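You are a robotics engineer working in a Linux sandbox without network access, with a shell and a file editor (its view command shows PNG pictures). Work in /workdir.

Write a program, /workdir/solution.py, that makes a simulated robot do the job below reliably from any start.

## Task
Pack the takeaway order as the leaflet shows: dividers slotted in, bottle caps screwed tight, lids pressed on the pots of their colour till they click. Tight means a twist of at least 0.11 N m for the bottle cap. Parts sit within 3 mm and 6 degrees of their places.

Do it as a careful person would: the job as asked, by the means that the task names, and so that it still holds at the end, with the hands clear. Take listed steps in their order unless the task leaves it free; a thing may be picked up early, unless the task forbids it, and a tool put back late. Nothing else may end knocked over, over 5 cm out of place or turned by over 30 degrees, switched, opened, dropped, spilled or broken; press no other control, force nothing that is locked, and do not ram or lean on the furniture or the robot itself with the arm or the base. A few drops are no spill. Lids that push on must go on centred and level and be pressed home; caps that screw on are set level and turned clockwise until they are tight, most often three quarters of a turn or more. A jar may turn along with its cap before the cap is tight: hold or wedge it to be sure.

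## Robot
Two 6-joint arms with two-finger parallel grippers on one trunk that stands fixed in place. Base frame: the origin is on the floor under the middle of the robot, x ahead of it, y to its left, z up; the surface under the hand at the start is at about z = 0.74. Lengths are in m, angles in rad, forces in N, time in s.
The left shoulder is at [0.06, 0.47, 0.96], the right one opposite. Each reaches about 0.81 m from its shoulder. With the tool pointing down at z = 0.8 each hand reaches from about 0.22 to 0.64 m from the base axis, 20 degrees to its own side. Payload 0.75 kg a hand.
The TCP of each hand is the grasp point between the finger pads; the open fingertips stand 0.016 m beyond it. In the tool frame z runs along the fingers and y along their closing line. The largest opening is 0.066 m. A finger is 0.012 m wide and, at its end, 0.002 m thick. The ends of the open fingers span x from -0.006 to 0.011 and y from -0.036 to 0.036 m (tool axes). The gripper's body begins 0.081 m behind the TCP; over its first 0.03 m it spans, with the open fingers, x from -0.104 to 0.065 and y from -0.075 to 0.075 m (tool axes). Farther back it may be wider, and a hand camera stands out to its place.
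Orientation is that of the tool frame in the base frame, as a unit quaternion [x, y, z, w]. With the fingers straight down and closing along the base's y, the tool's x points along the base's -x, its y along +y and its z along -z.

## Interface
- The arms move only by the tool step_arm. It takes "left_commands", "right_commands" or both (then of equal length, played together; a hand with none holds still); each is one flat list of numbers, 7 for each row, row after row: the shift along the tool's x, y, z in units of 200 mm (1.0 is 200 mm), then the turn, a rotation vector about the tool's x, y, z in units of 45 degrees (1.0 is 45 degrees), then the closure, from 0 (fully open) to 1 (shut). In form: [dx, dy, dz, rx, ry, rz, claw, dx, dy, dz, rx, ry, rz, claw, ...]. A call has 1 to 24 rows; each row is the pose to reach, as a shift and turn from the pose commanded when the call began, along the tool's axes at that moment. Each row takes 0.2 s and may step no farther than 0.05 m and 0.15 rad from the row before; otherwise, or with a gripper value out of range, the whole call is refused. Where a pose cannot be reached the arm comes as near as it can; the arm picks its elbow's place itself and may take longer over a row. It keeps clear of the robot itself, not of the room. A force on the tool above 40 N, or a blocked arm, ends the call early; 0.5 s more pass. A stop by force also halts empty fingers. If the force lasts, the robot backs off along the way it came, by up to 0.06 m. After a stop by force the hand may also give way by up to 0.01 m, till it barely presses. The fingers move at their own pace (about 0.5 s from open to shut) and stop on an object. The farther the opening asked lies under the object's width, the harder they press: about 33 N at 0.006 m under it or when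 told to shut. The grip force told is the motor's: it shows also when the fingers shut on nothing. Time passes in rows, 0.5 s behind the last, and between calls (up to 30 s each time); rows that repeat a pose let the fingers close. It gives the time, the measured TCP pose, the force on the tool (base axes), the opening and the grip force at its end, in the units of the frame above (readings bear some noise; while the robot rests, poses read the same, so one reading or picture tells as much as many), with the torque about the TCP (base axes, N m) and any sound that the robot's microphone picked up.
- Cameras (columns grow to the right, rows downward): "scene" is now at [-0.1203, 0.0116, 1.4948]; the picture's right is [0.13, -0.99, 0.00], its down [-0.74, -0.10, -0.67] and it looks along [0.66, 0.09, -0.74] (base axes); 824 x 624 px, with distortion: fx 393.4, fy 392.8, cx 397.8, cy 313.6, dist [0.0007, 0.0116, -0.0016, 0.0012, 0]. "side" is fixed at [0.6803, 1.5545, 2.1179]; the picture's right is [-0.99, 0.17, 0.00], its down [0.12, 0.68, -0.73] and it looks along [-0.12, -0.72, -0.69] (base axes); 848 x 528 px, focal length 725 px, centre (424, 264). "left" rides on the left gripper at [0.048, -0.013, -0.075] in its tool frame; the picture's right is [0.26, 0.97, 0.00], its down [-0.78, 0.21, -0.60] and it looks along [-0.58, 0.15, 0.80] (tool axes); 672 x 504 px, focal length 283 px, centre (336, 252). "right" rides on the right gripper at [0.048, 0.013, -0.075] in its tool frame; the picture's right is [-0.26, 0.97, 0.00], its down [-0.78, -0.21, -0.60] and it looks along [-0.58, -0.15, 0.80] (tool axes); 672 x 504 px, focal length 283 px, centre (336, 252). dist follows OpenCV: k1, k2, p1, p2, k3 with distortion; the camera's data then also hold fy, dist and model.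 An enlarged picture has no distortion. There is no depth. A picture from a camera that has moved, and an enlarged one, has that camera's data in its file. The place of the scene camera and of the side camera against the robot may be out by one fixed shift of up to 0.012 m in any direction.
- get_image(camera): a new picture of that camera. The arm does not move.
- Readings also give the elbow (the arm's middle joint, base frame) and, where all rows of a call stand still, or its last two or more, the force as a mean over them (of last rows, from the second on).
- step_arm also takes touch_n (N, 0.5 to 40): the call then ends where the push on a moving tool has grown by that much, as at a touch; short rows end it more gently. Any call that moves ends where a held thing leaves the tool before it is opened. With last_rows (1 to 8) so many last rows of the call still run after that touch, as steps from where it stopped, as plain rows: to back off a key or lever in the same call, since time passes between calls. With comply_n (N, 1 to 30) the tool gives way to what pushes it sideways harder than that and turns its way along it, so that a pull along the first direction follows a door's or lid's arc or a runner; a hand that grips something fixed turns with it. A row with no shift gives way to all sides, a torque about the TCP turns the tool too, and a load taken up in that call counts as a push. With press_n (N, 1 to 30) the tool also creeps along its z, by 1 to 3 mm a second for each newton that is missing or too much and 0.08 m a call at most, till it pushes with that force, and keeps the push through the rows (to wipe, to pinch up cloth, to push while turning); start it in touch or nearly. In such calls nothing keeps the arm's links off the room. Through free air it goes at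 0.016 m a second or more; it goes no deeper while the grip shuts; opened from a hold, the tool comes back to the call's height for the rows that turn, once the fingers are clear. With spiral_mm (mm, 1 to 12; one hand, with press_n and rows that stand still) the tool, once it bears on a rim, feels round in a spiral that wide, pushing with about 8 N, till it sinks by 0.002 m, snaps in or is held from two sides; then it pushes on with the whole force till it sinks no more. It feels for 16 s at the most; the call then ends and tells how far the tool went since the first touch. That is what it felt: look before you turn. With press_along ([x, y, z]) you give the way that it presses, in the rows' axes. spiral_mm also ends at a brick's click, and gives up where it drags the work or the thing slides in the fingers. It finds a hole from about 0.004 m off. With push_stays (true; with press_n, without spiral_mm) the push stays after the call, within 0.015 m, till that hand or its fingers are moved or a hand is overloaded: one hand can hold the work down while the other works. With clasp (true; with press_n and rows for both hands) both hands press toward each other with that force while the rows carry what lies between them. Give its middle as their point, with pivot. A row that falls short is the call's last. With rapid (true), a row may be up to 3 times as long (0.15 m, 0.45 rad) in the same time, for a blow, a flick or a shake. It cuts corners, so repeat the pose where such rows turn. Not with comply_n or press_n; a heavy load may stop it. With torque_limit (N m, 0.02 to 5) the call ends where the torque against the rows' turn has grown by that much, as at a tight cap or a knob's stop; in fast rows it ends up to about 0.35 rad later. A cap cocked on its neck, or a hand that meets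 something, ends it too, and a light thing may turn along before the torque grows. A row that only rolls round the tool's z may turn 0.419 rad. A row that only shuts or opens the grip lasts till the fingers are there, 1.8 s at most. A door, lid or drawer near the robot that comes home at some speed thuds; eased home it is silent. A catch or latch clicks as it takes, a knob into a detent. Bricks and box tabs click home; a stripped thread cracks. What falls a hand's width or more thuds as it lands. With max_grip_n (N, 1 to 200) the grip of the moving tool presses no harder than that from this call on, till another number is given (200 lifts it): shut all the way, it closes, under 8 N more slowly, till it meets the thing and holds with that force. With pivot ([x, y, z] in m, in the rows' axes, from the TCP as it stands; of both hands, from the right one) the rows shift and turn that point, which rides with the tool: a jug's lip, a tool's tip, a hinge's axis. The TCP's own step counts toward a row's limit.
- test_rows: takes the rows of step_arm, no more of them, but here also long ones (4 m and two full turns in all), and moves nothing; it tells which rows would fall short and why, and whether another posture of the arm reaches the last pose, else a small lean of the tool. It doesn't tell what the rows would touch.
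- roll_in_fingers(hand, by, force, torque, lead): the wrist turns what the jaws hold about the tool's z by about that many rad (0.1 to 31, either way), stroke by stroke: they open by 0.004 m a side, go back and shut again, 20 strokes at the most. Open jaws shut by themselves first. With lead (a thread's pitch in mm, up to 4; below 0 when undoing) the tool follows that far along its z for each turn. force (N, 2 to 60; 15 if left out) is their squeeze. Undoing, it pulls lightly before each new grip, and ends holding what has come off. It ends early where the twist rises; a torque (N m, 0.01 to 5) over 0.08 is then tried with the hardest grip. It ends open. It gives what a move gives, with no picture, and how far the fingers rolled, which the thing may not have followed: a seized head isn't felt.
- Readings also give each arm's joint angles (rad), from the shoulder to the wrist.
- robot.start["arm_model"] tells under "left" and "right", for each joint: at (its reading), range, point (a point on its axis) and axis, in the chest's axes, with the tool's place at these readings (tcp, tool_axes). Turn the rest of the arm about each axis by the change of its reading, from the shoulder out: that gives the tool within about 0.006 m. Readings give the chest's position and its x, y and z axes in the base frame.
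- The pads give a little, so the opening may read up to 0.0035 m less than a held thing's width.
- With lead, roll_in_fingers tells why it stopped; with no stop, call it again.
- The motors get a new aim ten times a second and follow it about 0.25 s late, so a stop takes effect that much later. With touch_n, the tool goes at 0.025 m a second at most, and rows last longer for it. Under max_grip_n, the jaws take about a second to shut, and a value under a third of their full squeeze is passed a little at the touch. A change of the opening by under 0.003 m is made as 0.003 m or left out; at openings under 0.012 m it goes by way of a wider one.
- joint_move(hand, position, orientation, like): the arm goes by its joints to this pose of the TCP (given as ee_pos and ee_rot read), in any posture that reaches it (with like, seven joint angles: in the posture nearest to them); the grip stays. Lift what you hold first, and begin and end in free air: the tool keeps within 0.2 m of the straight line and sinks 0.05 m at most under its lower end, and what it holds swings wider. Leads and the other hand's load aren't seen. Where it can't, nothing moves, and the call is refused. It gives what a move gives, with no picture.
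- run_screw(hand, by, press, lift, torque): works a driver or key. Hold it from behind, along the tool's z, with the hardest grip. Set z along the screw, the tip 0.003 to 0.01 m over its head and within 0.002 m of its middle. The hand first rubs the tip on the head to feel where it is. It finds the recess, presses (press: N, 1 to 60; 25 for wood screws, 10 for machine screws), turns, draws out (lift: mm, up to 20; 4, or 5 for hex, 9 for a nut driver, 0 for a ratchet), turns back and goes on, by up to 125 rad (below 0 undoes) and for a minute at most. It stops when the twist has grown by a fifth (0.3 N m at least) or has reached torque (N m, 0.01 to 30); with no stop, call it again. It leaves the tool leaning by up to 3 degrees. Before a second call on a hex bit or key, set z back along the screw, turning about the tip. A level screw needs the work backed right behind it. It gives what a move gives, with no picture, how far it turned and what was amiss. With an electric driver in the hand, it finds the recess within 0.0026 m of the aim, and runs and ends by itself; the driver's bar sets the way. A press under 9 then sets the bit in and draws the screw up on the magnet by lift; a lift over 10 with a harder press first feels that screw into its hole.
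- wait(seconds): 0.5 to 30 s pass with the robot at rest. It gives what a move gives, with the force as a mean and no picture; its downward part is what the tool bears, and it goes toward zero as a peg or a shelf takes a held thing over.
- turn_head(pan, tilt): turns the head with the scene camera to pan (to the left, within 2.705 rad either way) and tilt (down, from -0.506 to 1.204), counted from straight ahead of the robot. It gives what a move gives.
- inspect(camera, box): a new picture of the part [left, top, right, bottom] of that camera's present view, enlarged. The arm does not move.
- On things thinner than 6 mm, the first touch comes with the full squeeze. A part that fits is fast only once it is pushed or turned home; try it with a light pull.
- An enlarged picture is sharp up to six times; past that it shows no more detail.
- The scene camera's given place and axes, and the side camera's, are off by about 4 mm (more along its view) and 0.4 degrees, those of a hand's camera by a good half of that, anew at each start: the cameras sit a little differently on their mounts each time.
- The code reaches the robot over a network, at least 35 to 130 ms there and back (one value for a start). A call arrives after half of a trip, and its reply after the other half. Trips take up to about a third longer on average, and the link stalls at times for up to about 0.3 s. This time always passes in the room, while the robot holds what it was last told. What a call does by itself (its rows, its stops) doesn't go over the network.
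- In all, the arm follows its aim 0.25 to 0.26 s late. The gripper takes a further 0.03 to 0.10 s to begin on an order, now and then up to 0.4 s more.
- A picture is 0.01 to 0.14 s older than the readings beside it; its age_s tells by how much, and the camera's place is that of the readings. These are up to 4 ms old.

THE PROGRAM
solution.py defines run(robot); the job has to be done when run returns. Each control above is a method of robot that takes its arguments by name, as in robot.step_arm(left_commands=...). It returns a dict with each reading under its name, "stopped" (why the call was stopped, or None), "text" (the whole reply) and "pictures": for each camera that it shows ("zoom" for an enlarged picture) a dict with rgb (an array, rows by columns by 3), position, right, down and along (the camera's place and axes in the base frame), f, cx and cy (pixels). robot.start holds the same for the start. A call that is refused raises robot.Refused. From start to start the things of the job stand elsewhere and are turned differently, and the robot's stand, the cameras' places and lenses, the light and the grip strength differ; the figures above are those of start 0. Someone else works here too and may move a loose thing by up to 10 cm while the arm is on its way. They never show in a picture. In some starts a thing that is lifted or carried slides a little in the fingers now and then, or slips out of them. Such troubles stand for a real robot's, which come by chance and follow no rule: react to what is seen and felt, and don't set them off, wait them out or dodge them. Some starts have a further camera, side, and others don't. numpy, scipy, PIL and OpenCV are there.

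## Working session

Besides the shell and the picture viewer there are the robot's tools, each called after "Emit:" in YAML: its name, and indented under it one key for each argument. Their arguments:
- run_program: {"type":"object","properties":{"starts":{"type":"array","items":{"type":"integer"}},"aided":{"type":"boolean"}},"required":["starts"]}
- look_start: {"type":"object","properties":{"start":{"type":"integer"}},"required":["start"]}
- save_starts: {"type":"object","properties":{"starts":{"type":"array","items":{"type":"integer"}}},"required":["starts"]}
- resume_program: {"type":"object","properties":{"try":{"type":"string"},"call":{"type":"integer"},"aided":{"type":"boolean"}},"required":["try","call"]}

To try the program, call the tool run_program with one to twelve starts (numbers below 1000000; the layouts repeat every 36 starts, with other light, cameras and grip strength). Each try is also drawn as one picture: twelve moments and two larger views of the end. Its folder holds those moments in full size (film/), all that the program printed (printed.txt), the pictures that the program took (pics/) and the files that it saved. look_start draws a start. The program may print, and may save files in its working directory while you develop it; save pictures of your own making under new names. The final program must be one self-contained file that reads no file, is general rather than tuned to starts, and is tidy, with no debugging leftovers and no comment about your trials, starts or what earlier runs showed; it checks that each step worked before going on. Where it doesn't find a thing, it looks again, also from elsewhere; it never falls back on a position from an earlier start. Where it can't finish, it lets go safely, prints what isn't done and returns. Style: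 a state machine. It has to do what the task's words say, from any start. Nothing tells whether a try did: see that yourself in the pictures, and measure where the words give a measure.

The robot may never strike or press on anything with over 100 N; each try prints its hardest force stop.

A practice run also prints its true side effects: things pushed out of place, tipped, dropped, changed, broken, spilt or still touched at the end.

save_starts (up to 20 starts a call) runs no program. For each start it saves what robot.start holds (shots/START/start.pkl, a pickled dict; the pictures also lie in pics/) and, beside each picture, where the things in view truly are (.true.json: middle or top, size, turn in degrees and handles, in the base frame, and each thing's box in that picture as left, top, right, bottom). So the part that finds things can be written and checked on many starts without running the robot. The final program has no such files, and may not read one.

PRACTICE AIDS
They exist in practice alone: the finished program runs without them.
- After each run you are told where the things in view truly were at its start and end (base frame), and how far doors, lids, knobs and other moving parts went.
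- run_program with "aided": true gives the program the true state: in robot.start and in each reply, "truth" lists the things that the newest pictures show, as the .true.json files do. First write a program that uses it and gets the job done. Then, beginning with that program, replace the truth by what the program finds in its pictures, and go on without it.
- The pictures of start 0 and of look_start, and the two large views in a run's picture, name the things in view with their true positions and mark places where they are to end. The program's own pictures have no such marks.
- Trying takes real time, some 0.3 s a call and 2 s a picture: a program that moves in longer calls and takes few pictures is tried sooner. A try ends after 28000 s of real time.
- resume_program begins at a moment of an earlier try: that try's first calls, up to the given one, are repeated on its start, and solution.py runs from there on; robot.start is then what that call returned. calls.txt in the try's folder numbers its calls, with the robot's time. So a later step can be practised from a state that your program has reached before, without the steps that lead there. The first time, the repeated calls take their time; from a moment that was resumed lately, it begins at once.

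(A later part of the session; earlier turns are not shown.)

```bash
cd /workdir && cat src/40_kinematics.py src/50_belief.py src/55_arm.py
```

```text
# -------------------------------------------------------------------------------------------------- kinematics

SIDES = {'left': 1, 'right': -1}
UPPER_ARM = np.array([0.06, 0.0, 0.3])
FOREARM = 0.3
HAND = 0.2
REACH = 0.592           # of the wrist's centre from the shoulder
OPENING = 66 * MM
JOINT_LOW = np.array([-3.0, -1.75, 0.56, -2.9, 0.25, -2.9])
JOINT_HIGH = np.array([3.0, 1.17, 2.9, 2.9, 2.1, 2.9])
WRIST_TO_TOOL = np.array([[0, 0, 1], [0, 1, 0], [-1, 0, 0.0]])
CAMERA_MOUNTS = {'left': [0.0479, -0.0126, -0.0755, -0.5432, -0.4187, 1.2648],
                 'right': [0.0479, 0.0128, -0.0757, -0.4477, -0.5833, 1.7590]}

# One finger, from its tip's inner face outwards, and the rest of the hand, in the tool's frame.
FINGERTIP = np.array([[-1.4, 0, 16], [8.6, 0, 16], [8.6, 1.6, 16], [-1.4, 1.6, 16], [-22.1, 5.6, -42],
                      [15.6, 5.3, -42], [20.1, 27.4, -42], [-23.5, 27.4, -42]]) * MM
KNUCKLE = np.concatenate([FINGERTIP[4:], box((-28, 31), (6.5, 29), (-52, -59)), box((-24, 24), (7, 30), (-82, -83))])
PALM = (box((-30, 28), (-76, 76), (-81, -104)), box((-42, 42), (-20, 20), (-92, -106)),
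        box((-26, 26), (-26, 26), (-104, -215)), box((-116, -58), (-23, 23), (-84, -142)),
        box((-60, -20), (-14, 14), (-108, -142)))
FINGER_SHAPES = {s: Shape(Body(FINGERTIP * [1, s, 1]), 'dark', ((FINGERTIP * [1, s, 1], ((-30, 20, DARK),)),))
                 for s in (1, -1)}
FINGER_BODIES = {s: Body(FINGERTIP * [1, s, 1], KNUCKLE * [1, s, 1]) for s in (1, -1)}
LENS_HOUSING = box((-11, 11), (-11, 11), (-25, -3))
FOREARM_BODY = Body(box((-30, 200), (-22, 22), (-22, 22)), box((200, 320), (-34, 34), (-30, 30)))
PLATFORM = Body(box((-300, 177), (-625, 625), (740, 835)),
                *[rings([(70, 830), (70, 990)], 12) + [0.06, 0.47 * s, 0] for s in (1, -1)])
UPPER_ARM_BODY = Body(box((-25, 25), (-30, 30), (-30, 300)), box((-25, 90), (-40, 40), (240, 330)))


def shoulder(side):
    return np.array([0.06, 0.47 * side, 0.96])


def link_poses(side, q):
    """Poses of upper arm, forearm and tool, and the joints' axes and points on them, from the shoulder."""
    R1 = turn(2, -side * q[0]) @ turn(1, q[1])
    R2 = R1 @ turn(1, q[2] - np.pi / 2)
    R3 = R2 @ turn(0, -side * q[3])
    R5 = R3 @ turn(1, q[4]) @ turn(0, -side * q[5])
    p0, elbow = np.zeros(3), R1 @ UPPER_ARM
    wrist = elbow + FOREARM * R2[:, 0]
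    axes = np.array([[0, 0, -side], R1[:, 1], R1[:, 1], -side * R2[:, 0], R3[:, 1], -side * R5[:, 0]])
    tool = pose(R5 @ WRIST_TO_TOOL, wrist + HAND * R5[:, 0])
    return pose(R1, p0), pose(R3, elbow), tool, axes, np.array([p0, p0, elbow, wrist, wrist, wrist])


def forward(side, q):
    return link_poses(side, q)[2]


def inverse(side, tools):
    """Joint angles, elbow up and wrist bent down, for a tool pose or a stack of them."""
    w = tools[..., :3, 3] - HAND * tools[..., :3, 2]
    upper, kink = norm(UPPER_ARM), np.arctan2(UPPER_ARM[0], UPPER_ARM[2])
    bend = np.arccos(np.clip(((w ** 2).sum(-1) - upper ** 2 - FOREARM ** 2) / (2 * upper * FOREARM), -1, 1))
    heading = np.arctan2(w[..., 1], w[..., 0])
    q1 = (np.arctan2(np.hypot(w[..., 0], w[..., 1]), w[..., 2]) - kink
          - np.arctan2(FOREARM * np.sin(bend), upper + FOREARM * np.cos(bend)))
    forearm = turn(2, heading) @ turn(1, q1 + bend + kink - np.pi / 2)
    M = np.swapaxes(forearm, -1, -2) @ tools[..., :3, :3] @ WRIST_TO_TOOL.T
    return np.stack([-side * heading, q1, bend + kink, -side * np.arctan2(M[..., 1, 0], -M[..., 2, 0]),
                     np.arccos(np.clip(M[..., 0, 0], -1, 1)), -side * np.arctan2(M[..., 0, 1], M[..., 0, 2])], -1)


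def pointing(heading, lean):
    """A tool that points down, leaning towards the heading, and closes along a level line."""
    return turn(2, heading) @ turn(1, -np.asarray(lean)) @ np.diag([-1.0, 1.0, -1.0])


def heading_of(tool):
    return np.arctan2(-tool[..., 0, 1], tool[..., 1, 1])


# ------------------------------------------------------------------------------------------------------ belief

def sigmas(across, up, tilt, yaw):
    """Standard deviations of a twist, from millimetres and degrees."""
    return np.array([across * MM, across * MM, up * MM, tilt * DEG, tilt * DEG, yaw * DEG])


class Filter:
    """Error-state Kalman filter over blocks of six values."""

    def __init__(self):
        self.cov = np.zeros((0, 0))
        self.blocks = []

    def add(self, block, sigma):
        block.span = slice(len(self.cov), len(self.cov) + 6)
        self.blocks.append(block)
        self.cov = np.pad(self.cov, (0, 6))
        self.loosen(block, sigma)

    def loosen(self, block, sigma, keep=1.0):
        """Adds uncertainty to a block, of which only the share `keep` is remembered."""
        self.cov[block.span] *= keep
        self.cov[:, block.span] *= keep
        self.cov[block.span, block.span] += np.diag(np.square(sigma))

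    def update(self, A, weight, pull):
        cross = self.cov @ A.T
        gain = cross @ inv(np.eye(6) + weight @ A @ cross)
        self.cov -= gain @ weight @ cross.T
        self.cov = (self.cov + self.cov.T) / 2
        change = gain @ pull
        for block in self.blocks:
            block.nudge(change[block.span])


class JointError:
    """By how much an arm's joints truly stand beyond their readings."""

    def __init__(self, belief, sigma):
        self.value = np.zeros(6)
        belief.add(self, sigma)

    def nudge(self, change):
        self.value = self.value + change


class Frame:
    """An uncertain pose, in the base frame or in that of a parent that carries it."""

    def __init__(self, belief, local, sigma, parent=None):
        self.belief, self.local, self.parent = belief, local, parent
        belief.add(self, sigma)

    def nudge(self, change):
        self.local = self.local @ from_twist(change)

    @property
    def pose(self):
        return self.local if self.parent is None else self.parent.pose @ self.local

    @property
    def position(self):
        return self.pose[:3, 3]

    def sensitivity(self):
        """How the filter's values move this frame, as twists in the base frame."""
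        J = np.zeros((6, len(self.belief.cov))) if self.parent is None else self.parent.sensitivity()
        J[:, self.span] = adjoint(self.pose)
        return J

    def sensitivity_from(self, other):
        """How they move it against another frame, as twists in its own frame."""
        return adjoint(inv(self.pose)) @ (self.sensitivity() - (0 if other is None else other.sensitivity()))

    def doubt(self, other):
        A = self.sensitivity_from(other)
        return A @ self.belief.cov @ A.T

    def attach(self, parent):
        """Hands the frame over to another parent without moving it."""
        A, cov = self.sensitivity_from(parent), self.belief.cov
        cov[self.span] = A @ cov
        cov[:, self.span] = cov @ A.T
        self.local, self.parent = (self.pose if parent is None else inv(parent.pose) @ self.pose), parent

    def reset(self, parent, local, sigma):
        self.parent, self.local = parent, local
        self.belief.loosen(self, sigma, 0.0)

    def loosen(self, sigma):
        self.belief.loosen(self, sigma)

    @property
    def carried_by(self):
        return self.parent.carried_by if isinstance(self.parent, Frame) else self.parent


class Thing(Frame):
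    def __init__(self, belief, kind):
        super().__init__(belief, np.eye(4), sigmas(1, 1, 1, 1))
        self.kind, self.shape = kind, SHAPES[kind]
        self.found = False          # whether its pose on its parent can be trusted
        self.slot = None            # its place in the carrier, once it is there
        self.origin = None          # its parent and its pose on that before it was last picked up
        self.fit = None             # how it showed in the latest picture that should have shown it

    @property
    def known(self):
        return self.found and (not isinstance(self.parent, Thing) or self.parent.known)

    @property
    def fast(self):
        """Whether it is a cap or a lid that has become one with the thing below."""
        return self.slot is not None and self.slot.fast

    @property
    def root(self):
        return self.parent.root if isinstance(self.parent, Thing) else self

    def rides_on(self, other):
        return self.parent is other or isinstance(self.parent, Thing) and self.parent.rides_on(other)


class Camera(Frame):
    def __init__(self, belief, name, local, sigma, parent=None):
        super().__init__(belief, local, sigma, parent)
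        self.name = name
        self.lens = self.grey = None


# --------------------------------------------------------------------------------------------------------- arm

JOINT_BIAS = np.array([0.7, 0.35, 0.5, 2.3, 2.0, 2.5]) * DEG
JOINT_DRIFT = np.array([0.07, 0.1, 0.12, 0.18, 0.18, 0.15]) * DEG
FRICTION = np.array([2.3, 14.0, 5.5, 3.4, 3.3, 2.5]) * 1e-3     # by how much each joint trails its command, rad
MOST_TRIM = np.array([4, 10, 12, 10, 12, 10]) * 1e-3            # that short moves may add to the commands, rad
STIFFNESS = np.array([200, 300, 250, 50, 50, 15.0])             # N m per rad


class Trouble(Exception):
    """A step didn't work out."""


def blend(a, b, t):
    """The pose at share t of the way from a to b, with the wrist's centre going straight."""
    R = a[:3, :3] @ Rotation.from_rotvec(t * to_twist(inv(a) @ b)[3:]).as_matrix()
    wrist = (1 - t) * carry(a, [0, 0, -HAND]) + t * carry(b, [0, 0, -HAND])
    return pose(R, wrist + HAND * R[:, 2])


def length_in_rows(a, b, stride, swing):
    x = to_twist(inv(a) @ b)
    return max(norm(x[:3]) / stride, norm(x[3:]) / swing)


def resample(path, stride, swing, ease=False):
    """Evenly timed poses along a path, without its first one."""
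    run = np.r_[0, np.cumsum([length_in_rows(a, b, stride, swing) + 1e-6 for a, b in zip(path, path[1:])])]
    if ease:
        t = np.linspace(0, 1, int(np.ceil(1.5 * run[-1])) + 2)[1:]
        marks = run[-1] * t * t * (3 - 2 * t)
    else:
        marks = np.concatenate([np.linspace(a, b, int(np.ceil(b - a)) + 1)[1:] for a, b in zip(run, run[1:])])
    legs = np.clip(np.searchsorted(run, marks - 1e-9) - 1, 0, len(path) - 2)
    return [blend(path[k], path[k + 1], (m - run[k]) / (run[k + 1] - run[k])) for k, m in zip(legs, marks)]


class Arm:
    """One arm: where it truly is, and moves that make up for the friction in its joints."""

    def __init__(self, world, name):
        self.world, self.name, self.side = world, name, SIDES[name]
        self.base = Frame(world.belief, pose(p=shoulder(self.side)), sigmas(6, 2, 0.12, 0.05))
        self.bias = JointError(world.belief, JOINT_BIAS)
        self.drift = JointError(world.belief, JOINT_DRIFT)
        mount = from_twist(np.array(CAMERA_MOUNTS[name]))
        self.camera = Camera(world.belief, name, mount, sigmas(3, 4, 0.3, 0.3), self)
        self.palm = Body(*PALM, carry(mount, LENS_HOUSING))
        self.reading = None
        self.lag = np.zeros(6)          # command minus reading
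        self.trim = np.zeros(6)         # what short moves have added to the command since the last long one
        self.claw = 0.0
        self.held = None

    def read(self, reply):
        q = np.delete(reply[self.name + '_joint angles'], 2)
        _, _, tool, axes, points = link_poses(self.side, q)
        J = np.cross(axes, tool[:3, 3] - points).T
        missing = reply[self.name + '_ee_pos'] - shoulder(self.side) - tool[:3, 3]
        q = q + J.T @ np.linalg.solve(J @ J.T + 0.01 * np.eye(3), missing)
        if self.reading is not None:
            way = norm((q - self.reading) * [1, 1, 1, 0.6, 0.6, 0.4])
            keep = np.exp(-way / 1.2) if way > 2e-3 else 1.0
            self.drift.value = self.drift.value * keep
            self.world.belief.loosen(self.drift, JOINT_DRIFT * np.sqrt(1 - keep ** 2), keep)
        self.reading = q
        self.opening = reply[self.name + '_grip_width']
        self.force = np.array(reply[self.name + '_contact_force'])
        self.torque = np.array(reply[self.name + '_ft_torque'])

    @property
    def error(self):
        return self.bias.value + self.drift.value

    @property
    def pose(self):
        return self.pose_at(self.reading)

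    @property
    def grips(self):
        """Whether the fingers still stand as far apart as the held thing is wide."""
        return self.opening > max(0.6 * self.held.shape.size[1] - 4 * MM, 0.5 * MM)

    def pose_at(self, reading):
        return self.base.pose @ forward(self.side, reading + self.error)

    def sensitivity(self):
        _, _, _, axes, points = link_poses(self.side, self.reading + self.error)
        J = self.base.sensitivity()
        J[:, self.bias.span] = J[:, self.drift.span] = adjoint(self.base.pose) @ np.c_[np.cross(points, axes), axes].T
        return J

    def finger(self, s):
        return self.pose @ shift(y=s * self.opening / 2)

    def bodies(self):
        upper, forearm, tool = self.base.pose @ link_poses(self.side, self.reading + self.error)[:3]
        return [(FINGER_BODIES[1], self.finger(1)), (FINGER_BODIES[-1], self.finger(-1)), (self.palm, tool),
                (FOREARM_BODY, forearm), (UPPER_ARM_BODY, upper)]

    def joints_for(self, tools):
        return inverse(self.side, inv(self.base.pose) @ tools) - self.error

    def reaches(self, tools, margin=0.0):
        q = self.joints_for(tools)
        return np.all((q >= JOINT_LOW + margin) & (q <= JOINT_HIGH - margin), -1)

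    def send(self, commands, **options):
        """Plays commanded poses, given as they would read, in one call."""
        start = inv(forward(self.side, self.reading + self.lag))
        rows = [np.r_[to_twist(start @ c) / np.repeat([0.2, np.pi / 4], 3), self.claw] for c in commands]
        reply = self.world.robot.step_arm(**{self.name + '_commands': np.ravel(rows).tolist()}, **options)
        self.world.read(reply)
        return reply

    def follow(self, joints, **options):
        """Takes the joints through these readings. Each is led by as much as it trails in its direction."""
        last, lag, commands = self.reading, self.lag, [forward(self.side, self.reading + self.lag)]
        marks = []
        for q in joints:
            way = np.sign(q - last) * (np.abs(q - last) > 6e-4)
            lag, last = np.where(way == 0, lag, way * FRICTION), np.where(way == 0, last, q)
            steps = resample([commands[-1], forward(self.side, last + lag)], 0.046, 0.14)
            commands += steps
            marks += [way] * len(steps)
        for k in range(0, len(marks), 24):
            before, part = self.reading, commands[k + 1:k + 25]
            reply = self.send(part, **options)
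            self.note_lag(part[-1], self.reading - before, marks[k:k + 24], reply['stopped'])
            if reply['stopped']:
                break
        return reply

    def note_lag(self, command, moved, ways, stopped):
        """A joint that has just turned trails by its friction. What else it lacks after a long move is sag.

        After a short one it may as well be chance or an obstacle, so only a little of it is made up for.
        """
        way = np.zeros(6)
        for step in ways:
            way = np.where(step == 0, way, step)
        lag, trust = wrap(inverse(self.side, command) - self.reading), np.abs(moved).max() / 0.15
        sag = np.clip(trust, 0.4, 1) * (way != 0) * (lag - way * FRICTION)
        if stopped:
            self.lag, self.trim = np.zeros(6), np.zeros(6)
        elif trust >= 1:
            self.lag, self.trim = lag - sag, np.zeros(6)
        else:
            trim = np.clip(self.trim + sag, -MOST_TRIM, MOST_TRIM)
            self.lag, self.trim = lag - (trim - self.trim), trim

    def wrist_fix(self, frame, goal):
        """Joint readings at which the wrist alone has put a frame in the tool straight above a goal, and turned like it."""
        M = self.pose @ frame
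        axes, points = link_poses(self.side, self.reading + self.error)[3:]
        rates = np.c_[np.cross(axes, M[:3, 3] - self.base.position - points)[:, :2], axes[:, 2]]
        miss = np.r_[(goal - M)[:2, 3], wrap(yaw_of(goal) - yaw_of(M))]
        return self.reading + np.r_[0, 0, 0, np.linalg.solve(rates[3:].T, miss)]

    def slacken(self, lag):
        """Takes the command back to so far from the readings, so that the arm stops pushing."""
        self.send(resample([forward(self.side, self.reading + x) for x in (self.lag, lag)], 0.008, 0.14))
        self.lag = lag

    def relax(self):
        self.lag, self.trim = self.lag + self.trim, np.zeros(6)
        self.slacken(np.zeros(6))

    def set_opening(self, opening):
        self.claw = float(np.clip(1 - opening / OPENING, 0, 1))

    def grip(self, opening, **options):
        self.set_opening(opening)
        return self.send([forward(self.side, self.reading + self.lag)], **options)


class Push:
    """A frame in an arm's tool that bears straight down on something, at whatever height it rests."""

    def __init__(self, arm, frame):
        self.arm, self.frame = arm, frame
        self.force = 0.0
        self.friction = FRICTION * np.sign(self.give(arm.reading).round(5))
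        self.trim = np.zeros(6)

    def give(self, q):
        """By how much the joints yield to each newton."""
        _, _, tool, axes, points = link_poses(self.arm.side, q)
        return -np.cross(axes, (tool @ self.frame)[:3, 3] - points)[:, 2] / STIFFNESS

    def joints(self, goals):
        height = (self.arm.pose @ self.frame)[2, 3]
        return self.arm.joints_for(shift(z=height - goals[0][2, 3]) @ goals @ inv(self.frame))

    def step(self, goals, force, **options):
        """Takes the frame from over the first goal through the others, and makes up for how far it was pushed aside."""
        arm, joints = self.arm, self.joints(goals)
        commands = [forward(arm.side, arm.reading + arm.lag)]
        for last, q in zip(joints, joints[1:]):
            self.friction = np.where(np.abs(q - last) > 1e-3, np.sign(q - last) * FRICTION, self.friction)
            commands.append(forward(arm.side, q + self.friction + force * self.give(q) + self.trim))
        reply = arm.send(resample(commands, 0.008, 0.14), **options)
        if reply['stopped']:
            self.force, arm.lag, self.trim = 0.0, np.zeros(6), np.zeros(6)
            self.friction = FRICTION * np.sign(self.give(arm.reading).round(5))
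        else:
            self.force, arm.lag = force, wrap(inverse(arm.side, commands[-1]) - arm.reading)
            self.trim += 0.6 * (self.joints(goals[-1:])[0] - arm.reading) * [1, 1, 1, 1, 1, 0]
        return reply

    def build(self, goal, force):
        while self.force < force:
            if self.step(np.array([goal, goal]), min(self.force + 7, force))['stopped']:
                raise Trouble('the hand has met something hard')
```

```bash
cd /workdir && cat src/60_world.py
```

```text
# ------------------------------------------------------------------------------------------------------- world

INVENTORY = (['carrier', 'leaflet', 'rack', 'long divider'] + 2 * ['short divider'] + 3 * ['bottle']
             + [c + part for part in (' pot', ' lid') for c in SAUCES] + 2 * ['toast'] + 3 * ['cap'])
ON_TABLE = sigmas(7, 0.4, 0.3, 6)
FLAT = np.array([1, 1, 0, 0, 0, 1])                 # the ways in which a standing thing can move
SLIDE = np.array([5, 0.3, 4, 10, 90, 10]) * MM      # of a thing in the fingers
SHOVE = sigmas(3, 1.5, 1.5, 2)                      # of one that has been touched
RACK_SLOTS = [shift(0, y, 7 * MM) for y in (0.04, 0.0, -0.04)]
YAWS = {'leaflet': (-24, 25, 4), 'rack': (-180, 180, 9)}        # at which these are looked for, in degrees
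TABLE_LOW, TABLE_HIGH = np.array([0.17, -0.62]), np.array([0.86, 0.85])


def given_pose(picture):
    u, _, v = np.linalg.svd(np.stack([picture['right'], picture['down'], picture['along']], 1))
    return pose(u @ v, picture['position'])


def on_the_table(M):
    return upright([*M[:2, 3], TABLE], yaw_of(M))


class World:
    """What is known of the robot and the things, and the looking that keeps it up to date."""

    def __init__(self, robot):
        self.robot = robot
        self.rng = np.random.default_rng(0)
        self.belief = Filter()
        self.arms = [Arm(self, name) for name in SIDES]
        pictures = robot.start['pictures']
        self.scene = Camera(self.belief, 'scene', given_pose(pictures['scene']), sigmas(8, 10, 0.5, 0.5))
        self.cameras = [self.scene] + [arm.camera for arm in self.arms]
        for camera in self.cameras:
            camera.lens = View(pictures[camera.name], np.ones(3))
            camera.lens.rgb = None
            camera.grey = np.full(3, 128.0)
        self.things = [Thing(self.belief, kind) for kind in INVENTORY]
        self.carrier, self.leaflet, self.rack = self.things[:3]
        self.leaflet.local = spin(-np.pi / 2)
        for divider, slot in zip(self.things[3:6], RACK_SLOTS):
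            divider.reset(self.rack, slot, sigmas(1, 0.4, 1, 0.5))
            divider.found = True
        self.table = np.array([[0.29, -0.25], [0.29, 0.25]])
        self.sounds = ''
        self.read(robot.start)

    def read(self, reply):
        self.sounds += reply.get('heard', '')
        for arm in self.arms:
            arm.read(reply)

    def photograph(self, camera, around=None):
        """A new picture, enlarged to the part that shows some points if they are given."""
        if around is None:
            reply = self.robot.get_image(camera=camera.name)
        else:
            lens = camera.lens
            pixels = lens.project(carry(inv(camera.pose), around))
            low, high = np.clip(pixels.min(0), 0, lens.size), np.clip(pixels.max(0), 0, lens.size)
            size = lens.size * np.clip(((high - low + 12) / lens.size).max(), 1 / 5, 0.98)
            low = np.clip((low + high - size) / 2, 0, lens.size - size)
            reply = self.robot.inspect(camera=camera.name, box=[int(round(v)) for v in (*low, *(low + size))])
        self.sounds += reply.get('heard', '')
        return reply['pictures'][camera.name if around is None else 'zoom']

    def bodies(self, camera):
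        """Everything that may stand in the way of a view: body, pose and the thing that it is, if any."""
        robot = [(PLATFORM, np.eye(4))] + [(body, M) for arm in self.arms for body, M in arm.bodies()
                                           if body is not arm.palm or camera is not arm.camera]
        return [(*part, None) for part in robot] + [(t.shape.body, t.pose, t) for t in self.things if t.known]

    def obstacles(self, *but):
        standing = [t for t in self.things if t.known and not t.carried_by
                    and not any(t is other or t.rides_on(other) for other in but)]
        return [(PLATFORM, np.eye(4))] + [(t.shape.body, t.pose) for t in standing]

    def on_table(self, points):
        """Whether points lie over that part of the table which is spanned by the things that have stood on it."""
        feet = [carry(t.pose, t.shape.body.corners)[:, :2] for t in self.things if t.known and t.parent is None]
        feet = np.concatenate(feet + [self.table])
        hull = ConvexHull(feet)
        self.table = feet[hull.vertices]
        return np.all(points[..., :2] @ hull.equations[:, :2].T + hull.equations[:, 2] < 0, -1)

    def member(self, camera, thing, company, bodies):
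        """A thing as one of a company that moves with its first, and the bodies that may hide it or blend with it."""
        C, M, shape = camera.pose, thing.pose, thing.shape
        ray = carry(M, shape.body.middle) - C[:3, 3]
        wide = np.arcsin(min(1, (shape.body.radius + 0.03) / norm(ray)))
        screens = []
        for body, B, other in bodies:
            towards = carry(B, body.middle) - C[:3, 3]
            apart = np.arccos(np.clip(ray @ towards / norm(ray) / norm(towards), -1, 1))
            near = norm(towards) < body.radius or apart < wide + np.arcsin(body.radius / norm(towards))
            if near and other is not thing:
                alike = other is not None and other.shape.colour in ALIKE[shape.colour]
                screens.append((body, inv(B) @ C, alike, inv(B) @ M if other in company else None))
        return shape, inv(company[0].pose) @ M, screens

    def group(self, camera, company):
        bodies = self.bodies(camera)
        return [self.member(camera, thing, company, bodies) for thing in company]

    def riders(self, thing):
        return [other for other in self.things if other.rides_on(thing)]

    def closures(self, thing):
        return [other for other in self.things if other.parent is thing and other.fast]

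    def top(self, thing):
        """The height of a thing with what rides on it."""
        return max(carry(inv(thing.pose) @ t.pose, t.shape.body.high)[2] for t in [thing, *self.riders(thing)])

    def missing(self):
        return [thing for thing in self.things if not thing.known]

    def fit(self, view, camera, thing, riders=(), jump=np.zeros(6)):
        group = self.group(camera, [thing, *riders])
        return fit_group(view, group, inv(camera.pose) @ thing.pose, thing.doubt(camera) + np.diag(jump ** 2), self.rng)

    def table_grey(self, camera, picture):
        view, C = View(picture, np.full(3, 128.0)), camera.pose
        pixels = np.stack(np.meshgrid(*[np.arange(8, n - 8, 12) for n in view.size]), -1).reshape(-1, 2)
        rays = np.c_[(pixels - view.centre) / view.f, np.ones(len(pixels))] @ C[:3, :3].T
        spots = C[:2, 3] + rays[:, :2] * (TABLE - C[2, 3]) / np.minimum(rays[:, 2:], -1e-3)
        free = ~view.covered([(body, inv(C) @ B) for body, B, *_ in self.bodies(camera)], 6)[pixels[:, 1], pixels[:, 0]]
        colours = view.rgb[pixels[:, 1], pixels[:, 0]]
        tint = np.abs(colours / (colours.mean(1, keepdims=True) + 1) - camera.grey / camera.grey.mean()).max(1)
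        bare = free & (tint < 0.14) & np.all((spots > [0.27, -0.4]) & (spots < [0.8, 0.62]), 1)
        if bare.sum() > 40:
            camera.grey = np.median(colours[bare], 0)
        return camera.grey

    def absorb(self, A, fit, floor):
        self.belief.update(A, *fit.damped(floor))

    def measure(self, view, camera, thing):
        """Fits a thing near where it is expected, or else a little farther off. Only a good fit counts."""
        closures, held = self.closures(thing), isinstance(thing.parent, Arm)
        blur = (0.15 + 400 / view.f) * norm(thing.position - camera.position)
        floor = thing.shape.vagueness * sigmas(0.15 + 0.8 * blur, 0.3 + 0.8 * blur, 0.25, 0.1)
        fit = self.fit(view, camera, thing, closures, SLIDE * held)
        if fit and held:
            doubt, fit.felt = thing.doubt(camera), True
            if fit.good and fit.evidence(floor, doubt + np.diag(SLIDE ** 2)) > fit.evidence(floor, doubt) + 2:
                thing.loosen(SLIDE)
        elif fit and fit.share < 0.65 and fit.expected >= 35:
            jump = SHOVE * (1 if thing.parent else FLAT)
            wide = self.fit(view, camera, thing, closures, jump)
            if wide and wide.beats(fit):
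                fit = wide
                thing.loosen(jump)
        if fit and fit.good:
            self.absorb(thing.sensitivity_from(camera), fit, floor)
        for member in (thing, *closures):
            member.fit = fit

    def gone(self, thing):
        """Whether the latest picture lacks most edges of a thing and of what rides on it, or has them far off."""
        fits = [t.fit for t in [thing, *self.riders(thing)] if t.fit and not t.fast]
        expected = sum(fit.expected for fit in fits)
        far_off = thing.fit is not None and thing.fit.share > 0.8 and thing.fit.surprise > 30
        return expected >= 30 and (far_off or sum(fit.matched for fit in fits) < 0.35 * expected)

    def lose(self, thing):
        """Gives a thing up as missing from wherever it was."""
        if thing.slot:
            thing.slot.empty()
        thing.attach(None)
        thing.found = False

    def measure_fingers(self, view, arm):
        for s, shape in FINGER_SHAPES.items():
            M = inv(arm.camera.local) @ shift(y=s * arm.opening / 2)
            A = np.zeros((6, len(self.belief.cov)))
            A[:, arm.camera.span] = -adjoint(inv(M))
            fit = fit_group(view, [(shape, np.eye(4), [])], M, A @ self.belief.cov @ A.T, self.rng)
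            if fit and fit.good:
                self.absorb(A, fit, sigmas(0.15, 0.2, 0.15, 0.15))

    def lock(self, view, arm, things):
        """Roughly finds a hand camera's pose from all standing things at once, so that no single one misleads it."""
        camera, anchor = arm.camera, things[0]
        group, M = self.group(camera, things), inv(camera.pose) @ anchor.pose
        fit = fit_group(view, group, M, anchor.doubt(camera), self.rng)
        if fit and fit.share < 0.55:
            kept = self.belief.cov.copy()
            self.belief.loosen(arm.drift, 2 * JOINT_DRIFT)
            wide = fit_group(view, group, M, anchor.doubt(camera), self.rng)
            if wide.share > fit.share + 0.15:
                fit = wide
            else:
                self.belief.cov = kept
        if fit and fit.share > 0.4:
            self.absorb(anchor.sensitivity_from(camera), fit, sigmas(1.5, 1.5, 0.4, 0.4))
        return fit is None or fit.share > 0.4 or Edges(view, group, M).spread(anchor.doubt(camera)) < 2.5

    def look(self, camera, around=None):
        """Takes a picture, brings every thing in it up to date and searches it for those that are missing."""
        picture = self.photograph(camera, around)
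        view = View(picture, self.table_grey(camera, picture))
        arm = camera.parent
        if arm and around is None and not arm.held:
            self.measure_fingers(view, arm)
        for thing in self.things:
            thing.fit = None
        known = [t for t in self.things if t.known and t is not self.leaflet]
        standing = [t for t in known if not t.carried_by]
        if arm and standing and not self.lock(view, arm, standing):
            return view
        for thing in known:
            if not thing.fast:
                self.measure(view, camera, thing)
        for thing in known:
            if thing.parent is None and self.gone(thing):
                self.lose(thing)
        for thing in self.things:
            if not thing.found:
                self.search(view, camera, thing)
        return view

    def search(self, view, camera, thing):
        """Tries its last place and the likeliest few others on the table for a missing thing and what rides on it."""
        to_camera, riders = inv(camera.pose), self.riders(thing)
        coloured = [thing] + [rider for rider in riders if rider.shape.colour != 'board']
        probes = np.concatenate([carry(inv(thing.pose) @ t.pose, t.shape.probes) for t in coloured])
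        scale = view.f / norm(carry(to_camera, [0.45, camera.position[1], TABLE]))
        verdict = np.int8(np.any([view.shows(colour, scale) for colour in {t.shape.colour for t in coloured}], 0))
        verdict[(verdict == 0) & (view.shows('table', scale) if riders else True)] = -1
        verdict[view.covered([(body, to_camera @ B) for body, B, *_ in self.bodies(camera)], 2)] = 0
        match = functools.partial(colour_match, view, probes, thing.shape.halo, verdict=verdict)
        tried = [on_the_table(thing.pose)]
        for M in self.proposals(view, to_camera, thing, verdict, match):
            if all(norm((M - other)[:3, 3]) > 0.02 or abs(wrap(yaw_of(M) - yaw_of(other))) > 0.3 for other in tried):
                tried.append(M)
            if len(tried) > (10 if thing is self.rack else 5):
                break
        thing.found, best = True, None
        for M in tried:
            thing.reset(None, M, ON_TABLE)
            fit = self.fit(view, camera, thing, riders)
            if fit and fit.good and fit.matched >= 20 and (best is None or fit.merit > best[0]):
                speaks_for, against = match(to_camera @ M @ from_twist(fit.twist))
                if against < 0.3 * speaks_for:
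                    best = fit.merit, M @ from_twist(fit.twist)
            if best and best[0] > 0.75 and not riders:
                break
        thing.found = best is not None
        thing.reset(None, on_the_table(best[1]) if best else tried[0], ON_TABLE)
        if best:
            thing.fit = self.fit(view, camera, thing, riders)
            if thing.fit and thing is not self.leaflet:
                thing.loosen(sigmas(50, 0, 0, 0))
                self.absorb(thing.sensitivity_from(camera), thing.fit, sigmas(0.8, 0.8, 0.4, 0.3))

    def proposals(self, view, to_camera, thing, verdict, match):
        """Poses on the table at which the picture has a thing's colour, the likeliest first."""
        shape = thing.shape
        step = np.clip(shape.body.radius / 8, 5 * MM, 10 * MM)
        x, y = np.meshgrid(*[np.arange(a, b, step) for a, b in zip(TABLE_LOW, TABLE_HIGH)])
        spots = np.c_[x.ravel(), y.ravel(), np.full(x.size, TABLE)]
        facing = yaw_of(thing.pose)
        seen = carry(to_camera, spots + turn(2, facing) @ shape.probes.mean(0))
        size = int(np.clip(view.f * shape.size[:2].min() / 2 / np.median(norm(seen, axis=1)), 3, 99))
        density = cv2.blur(np.float32(verdict > 0), (size, size))
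        spots = spots[view.look_up(density, seen) > 0.2]
        for other in self.things:
            if other.known:
                spots = spots[other.shape.body.distance(carry(inv(other.pose), spots + [0, 0, 2 * MM])) > 0.01]
        yaws = facing + np.arange(*YAWS.get(thing.kind, (1,) if shape.round else (-90, 90, 9))) * DEG
        poses = upright(spots[:, None], yaws).reshape(-1, 4, 4)
        merit = []
        for part in np.array_split(poses, 1 + len(poses) // 4000):
            speaks_for, against = match(to_camera @ part)
            merit.append(np.where((speaks_for > 0.3) & (against < 0.5 * speaks_for), speaks_for - against, 0))
        merit = np.concatenate(merit)
        order = np.argsort(-merit)[:1500]
        return poses[order[merit[order] > 0]]
```

```bash
cd /workdir && cat src/70_planning.py
```

```text
# ---------------------------------------------------------------------------------------------------- planning

PAD = np.array([3.6, 0, 14]) * MM       # middle of the fingertips' pads, in the tool's frame
FINGER_POINTS = np.concatenate([skin(FINGERTIP, 5 * MM), skin(KNUCKLE, 12 * MM)])
PALM_POINTS = np.concatenate([skin(part, 18 * MM) for part in PALM])
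HEADINGS = np.arange(48) * np.pi / 24
FLIPS = np.array([0, np.pi])
CRUISE = TABLE + 0.13                   # above the tallest loose thing


@dataclass(eq=False)
class Grip:
    """How a kind of thing is held. Lengths are in millimetres."""
    width: float
    height: float               # of the fingertips above its foot
    force: float
    spare: float                # by how much the fingers are wider as they come
    slack: float                # and as they leave
    rise: float                 # from where they hold it to where they are clear of it, in metres
    play: np.ndarray = None     # standard deviations of its pose in its place
    gates: tuple = ()           # heights over its place at which it enters something, with tolerances along x and y
    offsets: tuple = (0,)       # places along its length
    leans: tuple = (0, 8, -8, 15, -15, 22, -22, 29, -29, 36, -36, 43, 50, 57)     # degrees, along its length
    tilts: tuple = (0,)         # degrees, across it

    def __post_init__(self):
        lean, tilt, offset = (v.ravel() for v in np.meshgrid(self.leans, self.tilts, self.offsets))
        R = turn(0, tilt * DEG) @ pointing(0 * lean, lean * DEG)
        height = self.height + 2 * np.cos(lean * DEG) + 5 * np.abs(np.sin(lean * DEG))
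        pads = np.c_[offset, np.clip(0.1 * tilt, -3, 3), height] * MM
        self.grasps = pose(R, pads - R @ PAD)       # the tool in the thing's frame
        self.awkward = (lean / 22) ** 2 + (tilt / 10) ** 2 + (offset / 30) ** 2

    def only(self, grasp):
        grip = replace(self)
        grip.grasps, grip.awkward = grasp[None], np.zeros(1)
        return grip


GRIPS = {
    'long divider': Grip(3, 22, 30, 18, 9, 0.04, sigmas(0.5, 1, 1, 0.3), ((31, 0.8, 3), (15, 3, 0.8)),
                         (0, 16, -16, 48, -48, 62, -62)),
    'short divider': Grip(3, 22, 30, 11, 9, 0.04, sigmas(0.5, 1, 2, 2), ((38, 0.8, 2), (19, 3, 0.8)),
                          (16, -16, 22, -22, 30, -30, 40, -40, 50, -50)),
    'toast': Grip(29, 52, 5, 24, 12, 0.05, sigmas(2.5, 0.7, 1.5, 1.5), ((38, 3, 1.5),), (0, 12, -12, 24, -24)),
    'bottle': Grip(54, 62, 25, 12, 9, 0.07, sigmas(2, 0.5, 0.7, 1), ((38, 2, 2),)),
    'cap': Grip(36, 3, 20, 18, 10, 0.035, sigmas(0.4, 2, 2, 1), ((8, 0.8, 0.8),)),
    **{c + ' pot': Grip(51, 39, 12, 14, 7, 0.035, sigmas(2, 0.5, 0.7, 1), ((38, 3, 3),)) for c in SAUCES},
    **{c + ' lid': Grip(58.5, 2, 12, 7.5, 5, 0.03, sigmas(0.4, 2.5, 2, 1), ((7, 0.8, 0.8),)) for c in SAUCES},
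}
BY_CAP = replace(GRIPS['bottle'], width=36, height=112, force=60, spare=18, slack=12, rise=0.035)
BY_LID = replace(GRIPS['red pot'], width=58.5, height=47, spare=7.5, slack=5, rise=0.03)
TIPPING = replace(GRIPS['toast'], spare=37, leans=(0, 12, -12, 24, -24), offsets=(0, 16, -16),
                  tilts=(*range(-54, -11, 6), *range(12, 55, 6)))
TWIST = Grip(36, 4.5, 60, 18, 14, 0.035)
THUMB = Grip(0, 10, 10, 0, 0, 0.035)


def finger_points(opening):
    half = FINGER_POINTS + [0, opening / 2, 0]
    return np.concatenate([half, half * [1, -1, 1]])


def palm_points(arm):
    return np.concatenate([PALM_POINTS, carry(arm.camera.local, skin(LENS_HOUSING, 11 * MM))])


def clearance(poses, points, obstacles, far=0.03):
    """The least distance between some points, at each of their poses, and the obstacles; at most `far`."""
    least = np.full(len(poses), far)
    middle = (points.min(0) + points.max(0)) / 2
    centres, radius = carry(poses, middle), norm(points - middle, axis=1).max()
    for body, M in obstacles:
        near = body.distance(carry(inv(M), centres), radius + far) < radius + far
        if near.any():
            distances = body.distance(carry(inv(M) @ poses[near], points), far)
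            least[near] = np.minimum(least[near], distances.min(1))
    return least


def reach_cost(arm, tools, rise):
    """How awkward it is for an arm to hold the tool at each pose and to lift it from there; infinite if it can't."""
    q = arm.joints_for(tools)
    fine = arm.reaches(tools, 0.07) & arm.reaches(shift(z=rise) @ tools, 0.03)
    return np.where(fine, (np.maximum(1.0 - q[..., 2], 0) / 0.25) ** 2 + (q[..., 5] / 2.2) ** 2, np.inf)


def stance_cost(arm, tools, opening, obstacles, target, rise):
    """Like reach_cost, with what a narrow space around the hand adds. The fingers may come near the target."""
    cost = reach_cost(arm, tools, rise)
    fine = np.isfinite(cost)
    if fine.any():
        poses, palm, fingers = tools[fine], palm_points(arm), finger_points(opening)
        upper = np.concatenate([palm, fingers[fingers[:, 2] < -0.03]])
        room = np.min([clearance(poses, fingers, obstacles, 0.012),
                       clearance(poses, palm, obstacles + [target], 0.016) - 4 * MM,
                       carry(poses, upper)[..., 2].min(1) - TABLE - 4 * MM], 0)
        cost[fine] += np.where(room > 1 * MM, (np.maximum(9 * MM - room, 0) / (2.5 * MM)) ** 2, np.inf)
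    return cost


def stances(arm, thing, grip, M, opening, obstacles, rise):
    """The cost of each grasp of a thing that stands at M, for each way in which it may be turned."""
    tools = M @ spin(turns_of(thing))[None] @ grip.grasps[:, None]
    cost = stance_cost(arm, tools.reshape(-1, 4, 4), opening * MM, obstacles, (thing.shape.body, M), rise)
    return cost.reshape(len(grip.grasps), -1)


def turns_of(thing):
    return HEADINGS if thing.shape.round else FLIPS


def sweep(arm, a, b, count):
    """Poses from a to b, swung round the shoulder, that tip nothing which is upright at both ends."""
    centre, ends = arm.base.position, []
    for tool in (a, b):
        x, y, z = carry(tool, [0, 0, -HAND]) - centre
        bearing = np.arctan2(y, x)
        ends.append([bearing, np.hypot(x, y), z, bearing + wrap(heading_of(tool) - bearing)])
    t = np.linspace(0, 1, count)[:, None]
    bearing, radius, z, heading = ((1 - t) * ends[0] + t * ends[1]).T
    first, last = (turn(2, -end[3]) @ tool[:3, :3] for end, tool in zip(ends, (a, b)))
    R = turn(2, heading) @ first @ Rotation.from_rotvec(t * Rotation.from_matrix(first.T @ last).as_rotvec()).as_matrix()
    wrist = centre + np.c_[radius * np.cos(bearing), radius * np.sin(bearing), z]
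    return pose(R, wrist + HAND * R[..., 2])


def within_reach(arm, tools):
    """The poses, each drawn level towards the shoulder as far as the arm's length asks."""
    wrists = carry(tools, [0, 0, -HAND]) - arm.base.position
    share = np.sqrt(np.maximum(REACH ** 2 - wrists[:, 2] ** 2, 0)) / norm(wrists[:, :2], axis=1)
    return pose(p=wrists * [1, 1, 0] * np.minimum(share - 1, 0)[:, None]) @ tools


def find_path(arm, goal, load, obstacles):
    """A way across everything, from above the tool to above a goal. None if there is none."""
    start = arm.pose
    points = np.concatenate([finger_points(arm.opening)[::2], palm_points(arm), load])
    count = 3 + int(max(norm((goal - start)[:3, 3]) / 0.015, np.abs(arm.joints_for(goal) - arm.reading).max() / 0.06))
    across = sweep(arm, start, goal, count)
    inwards = arm.base.position - across[:, :3, 3]
    inwards = inwards * [1, 1, 0] / norm(inwards[:, :2], axis=1)[:, None]
    along = np.linspace(0, 1, count)
    hump = np.clip(4 * np.minimum(along, 1 - along), 0, 1)
    away = np.min([norm((across - end)[:, :2, 3], axis=1) for end in (start, goal)], 0) > 0.07
    for margin, retreat in itertools.product((0.025, 0.015, 0.008, 0.004), (0.0, 0.04, 0.09, 0.16)):
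        base = pose(p=retreat * hump[:, None] * inwards) @ across
        heights, floor = base[:, 2, 3], np.where(away, CRUISE, TABLE + margin)
        heights = heights + np.maximum(floor - carry(base, points)[..., 2].min(1), 0)
        for _ in range(30):
            path = within_reach(arm, shift(z=arch(heights) - base[:, 2, 3]) @ base)
            low = (clearance(path, points, obstacles) < margin) | (arm.joints_for(path)[:, 4] < JOINT_LOW[4] + 0.03)
            if not low.any():
                break
            heights = np.where(low, path[:, 2, 3] + 0.01, heights)
        if not low.any() and arm.reaches(path).all():
            return path
    return None


def arch(heights):
    """The lowest curve above the heights that never sags, held level for a little longer round each peak."""
    padded = np.pad(heights, 1, 'edge')
    heights = np.max([padded[:-2], padded[1:-1], padded[2:]], 0)
    i, j, k = np.meshgrid(*[np.arange(len(heights))] * 3, indexing='ij', sparse=True)
    chords = heights[i] + (heights[j] - heights[i]) * (k - i) / np.maximum(j - i, 1)
    return np.where((i <= k) & (k <= j), chords, -np.inf).max((0, 1))
```

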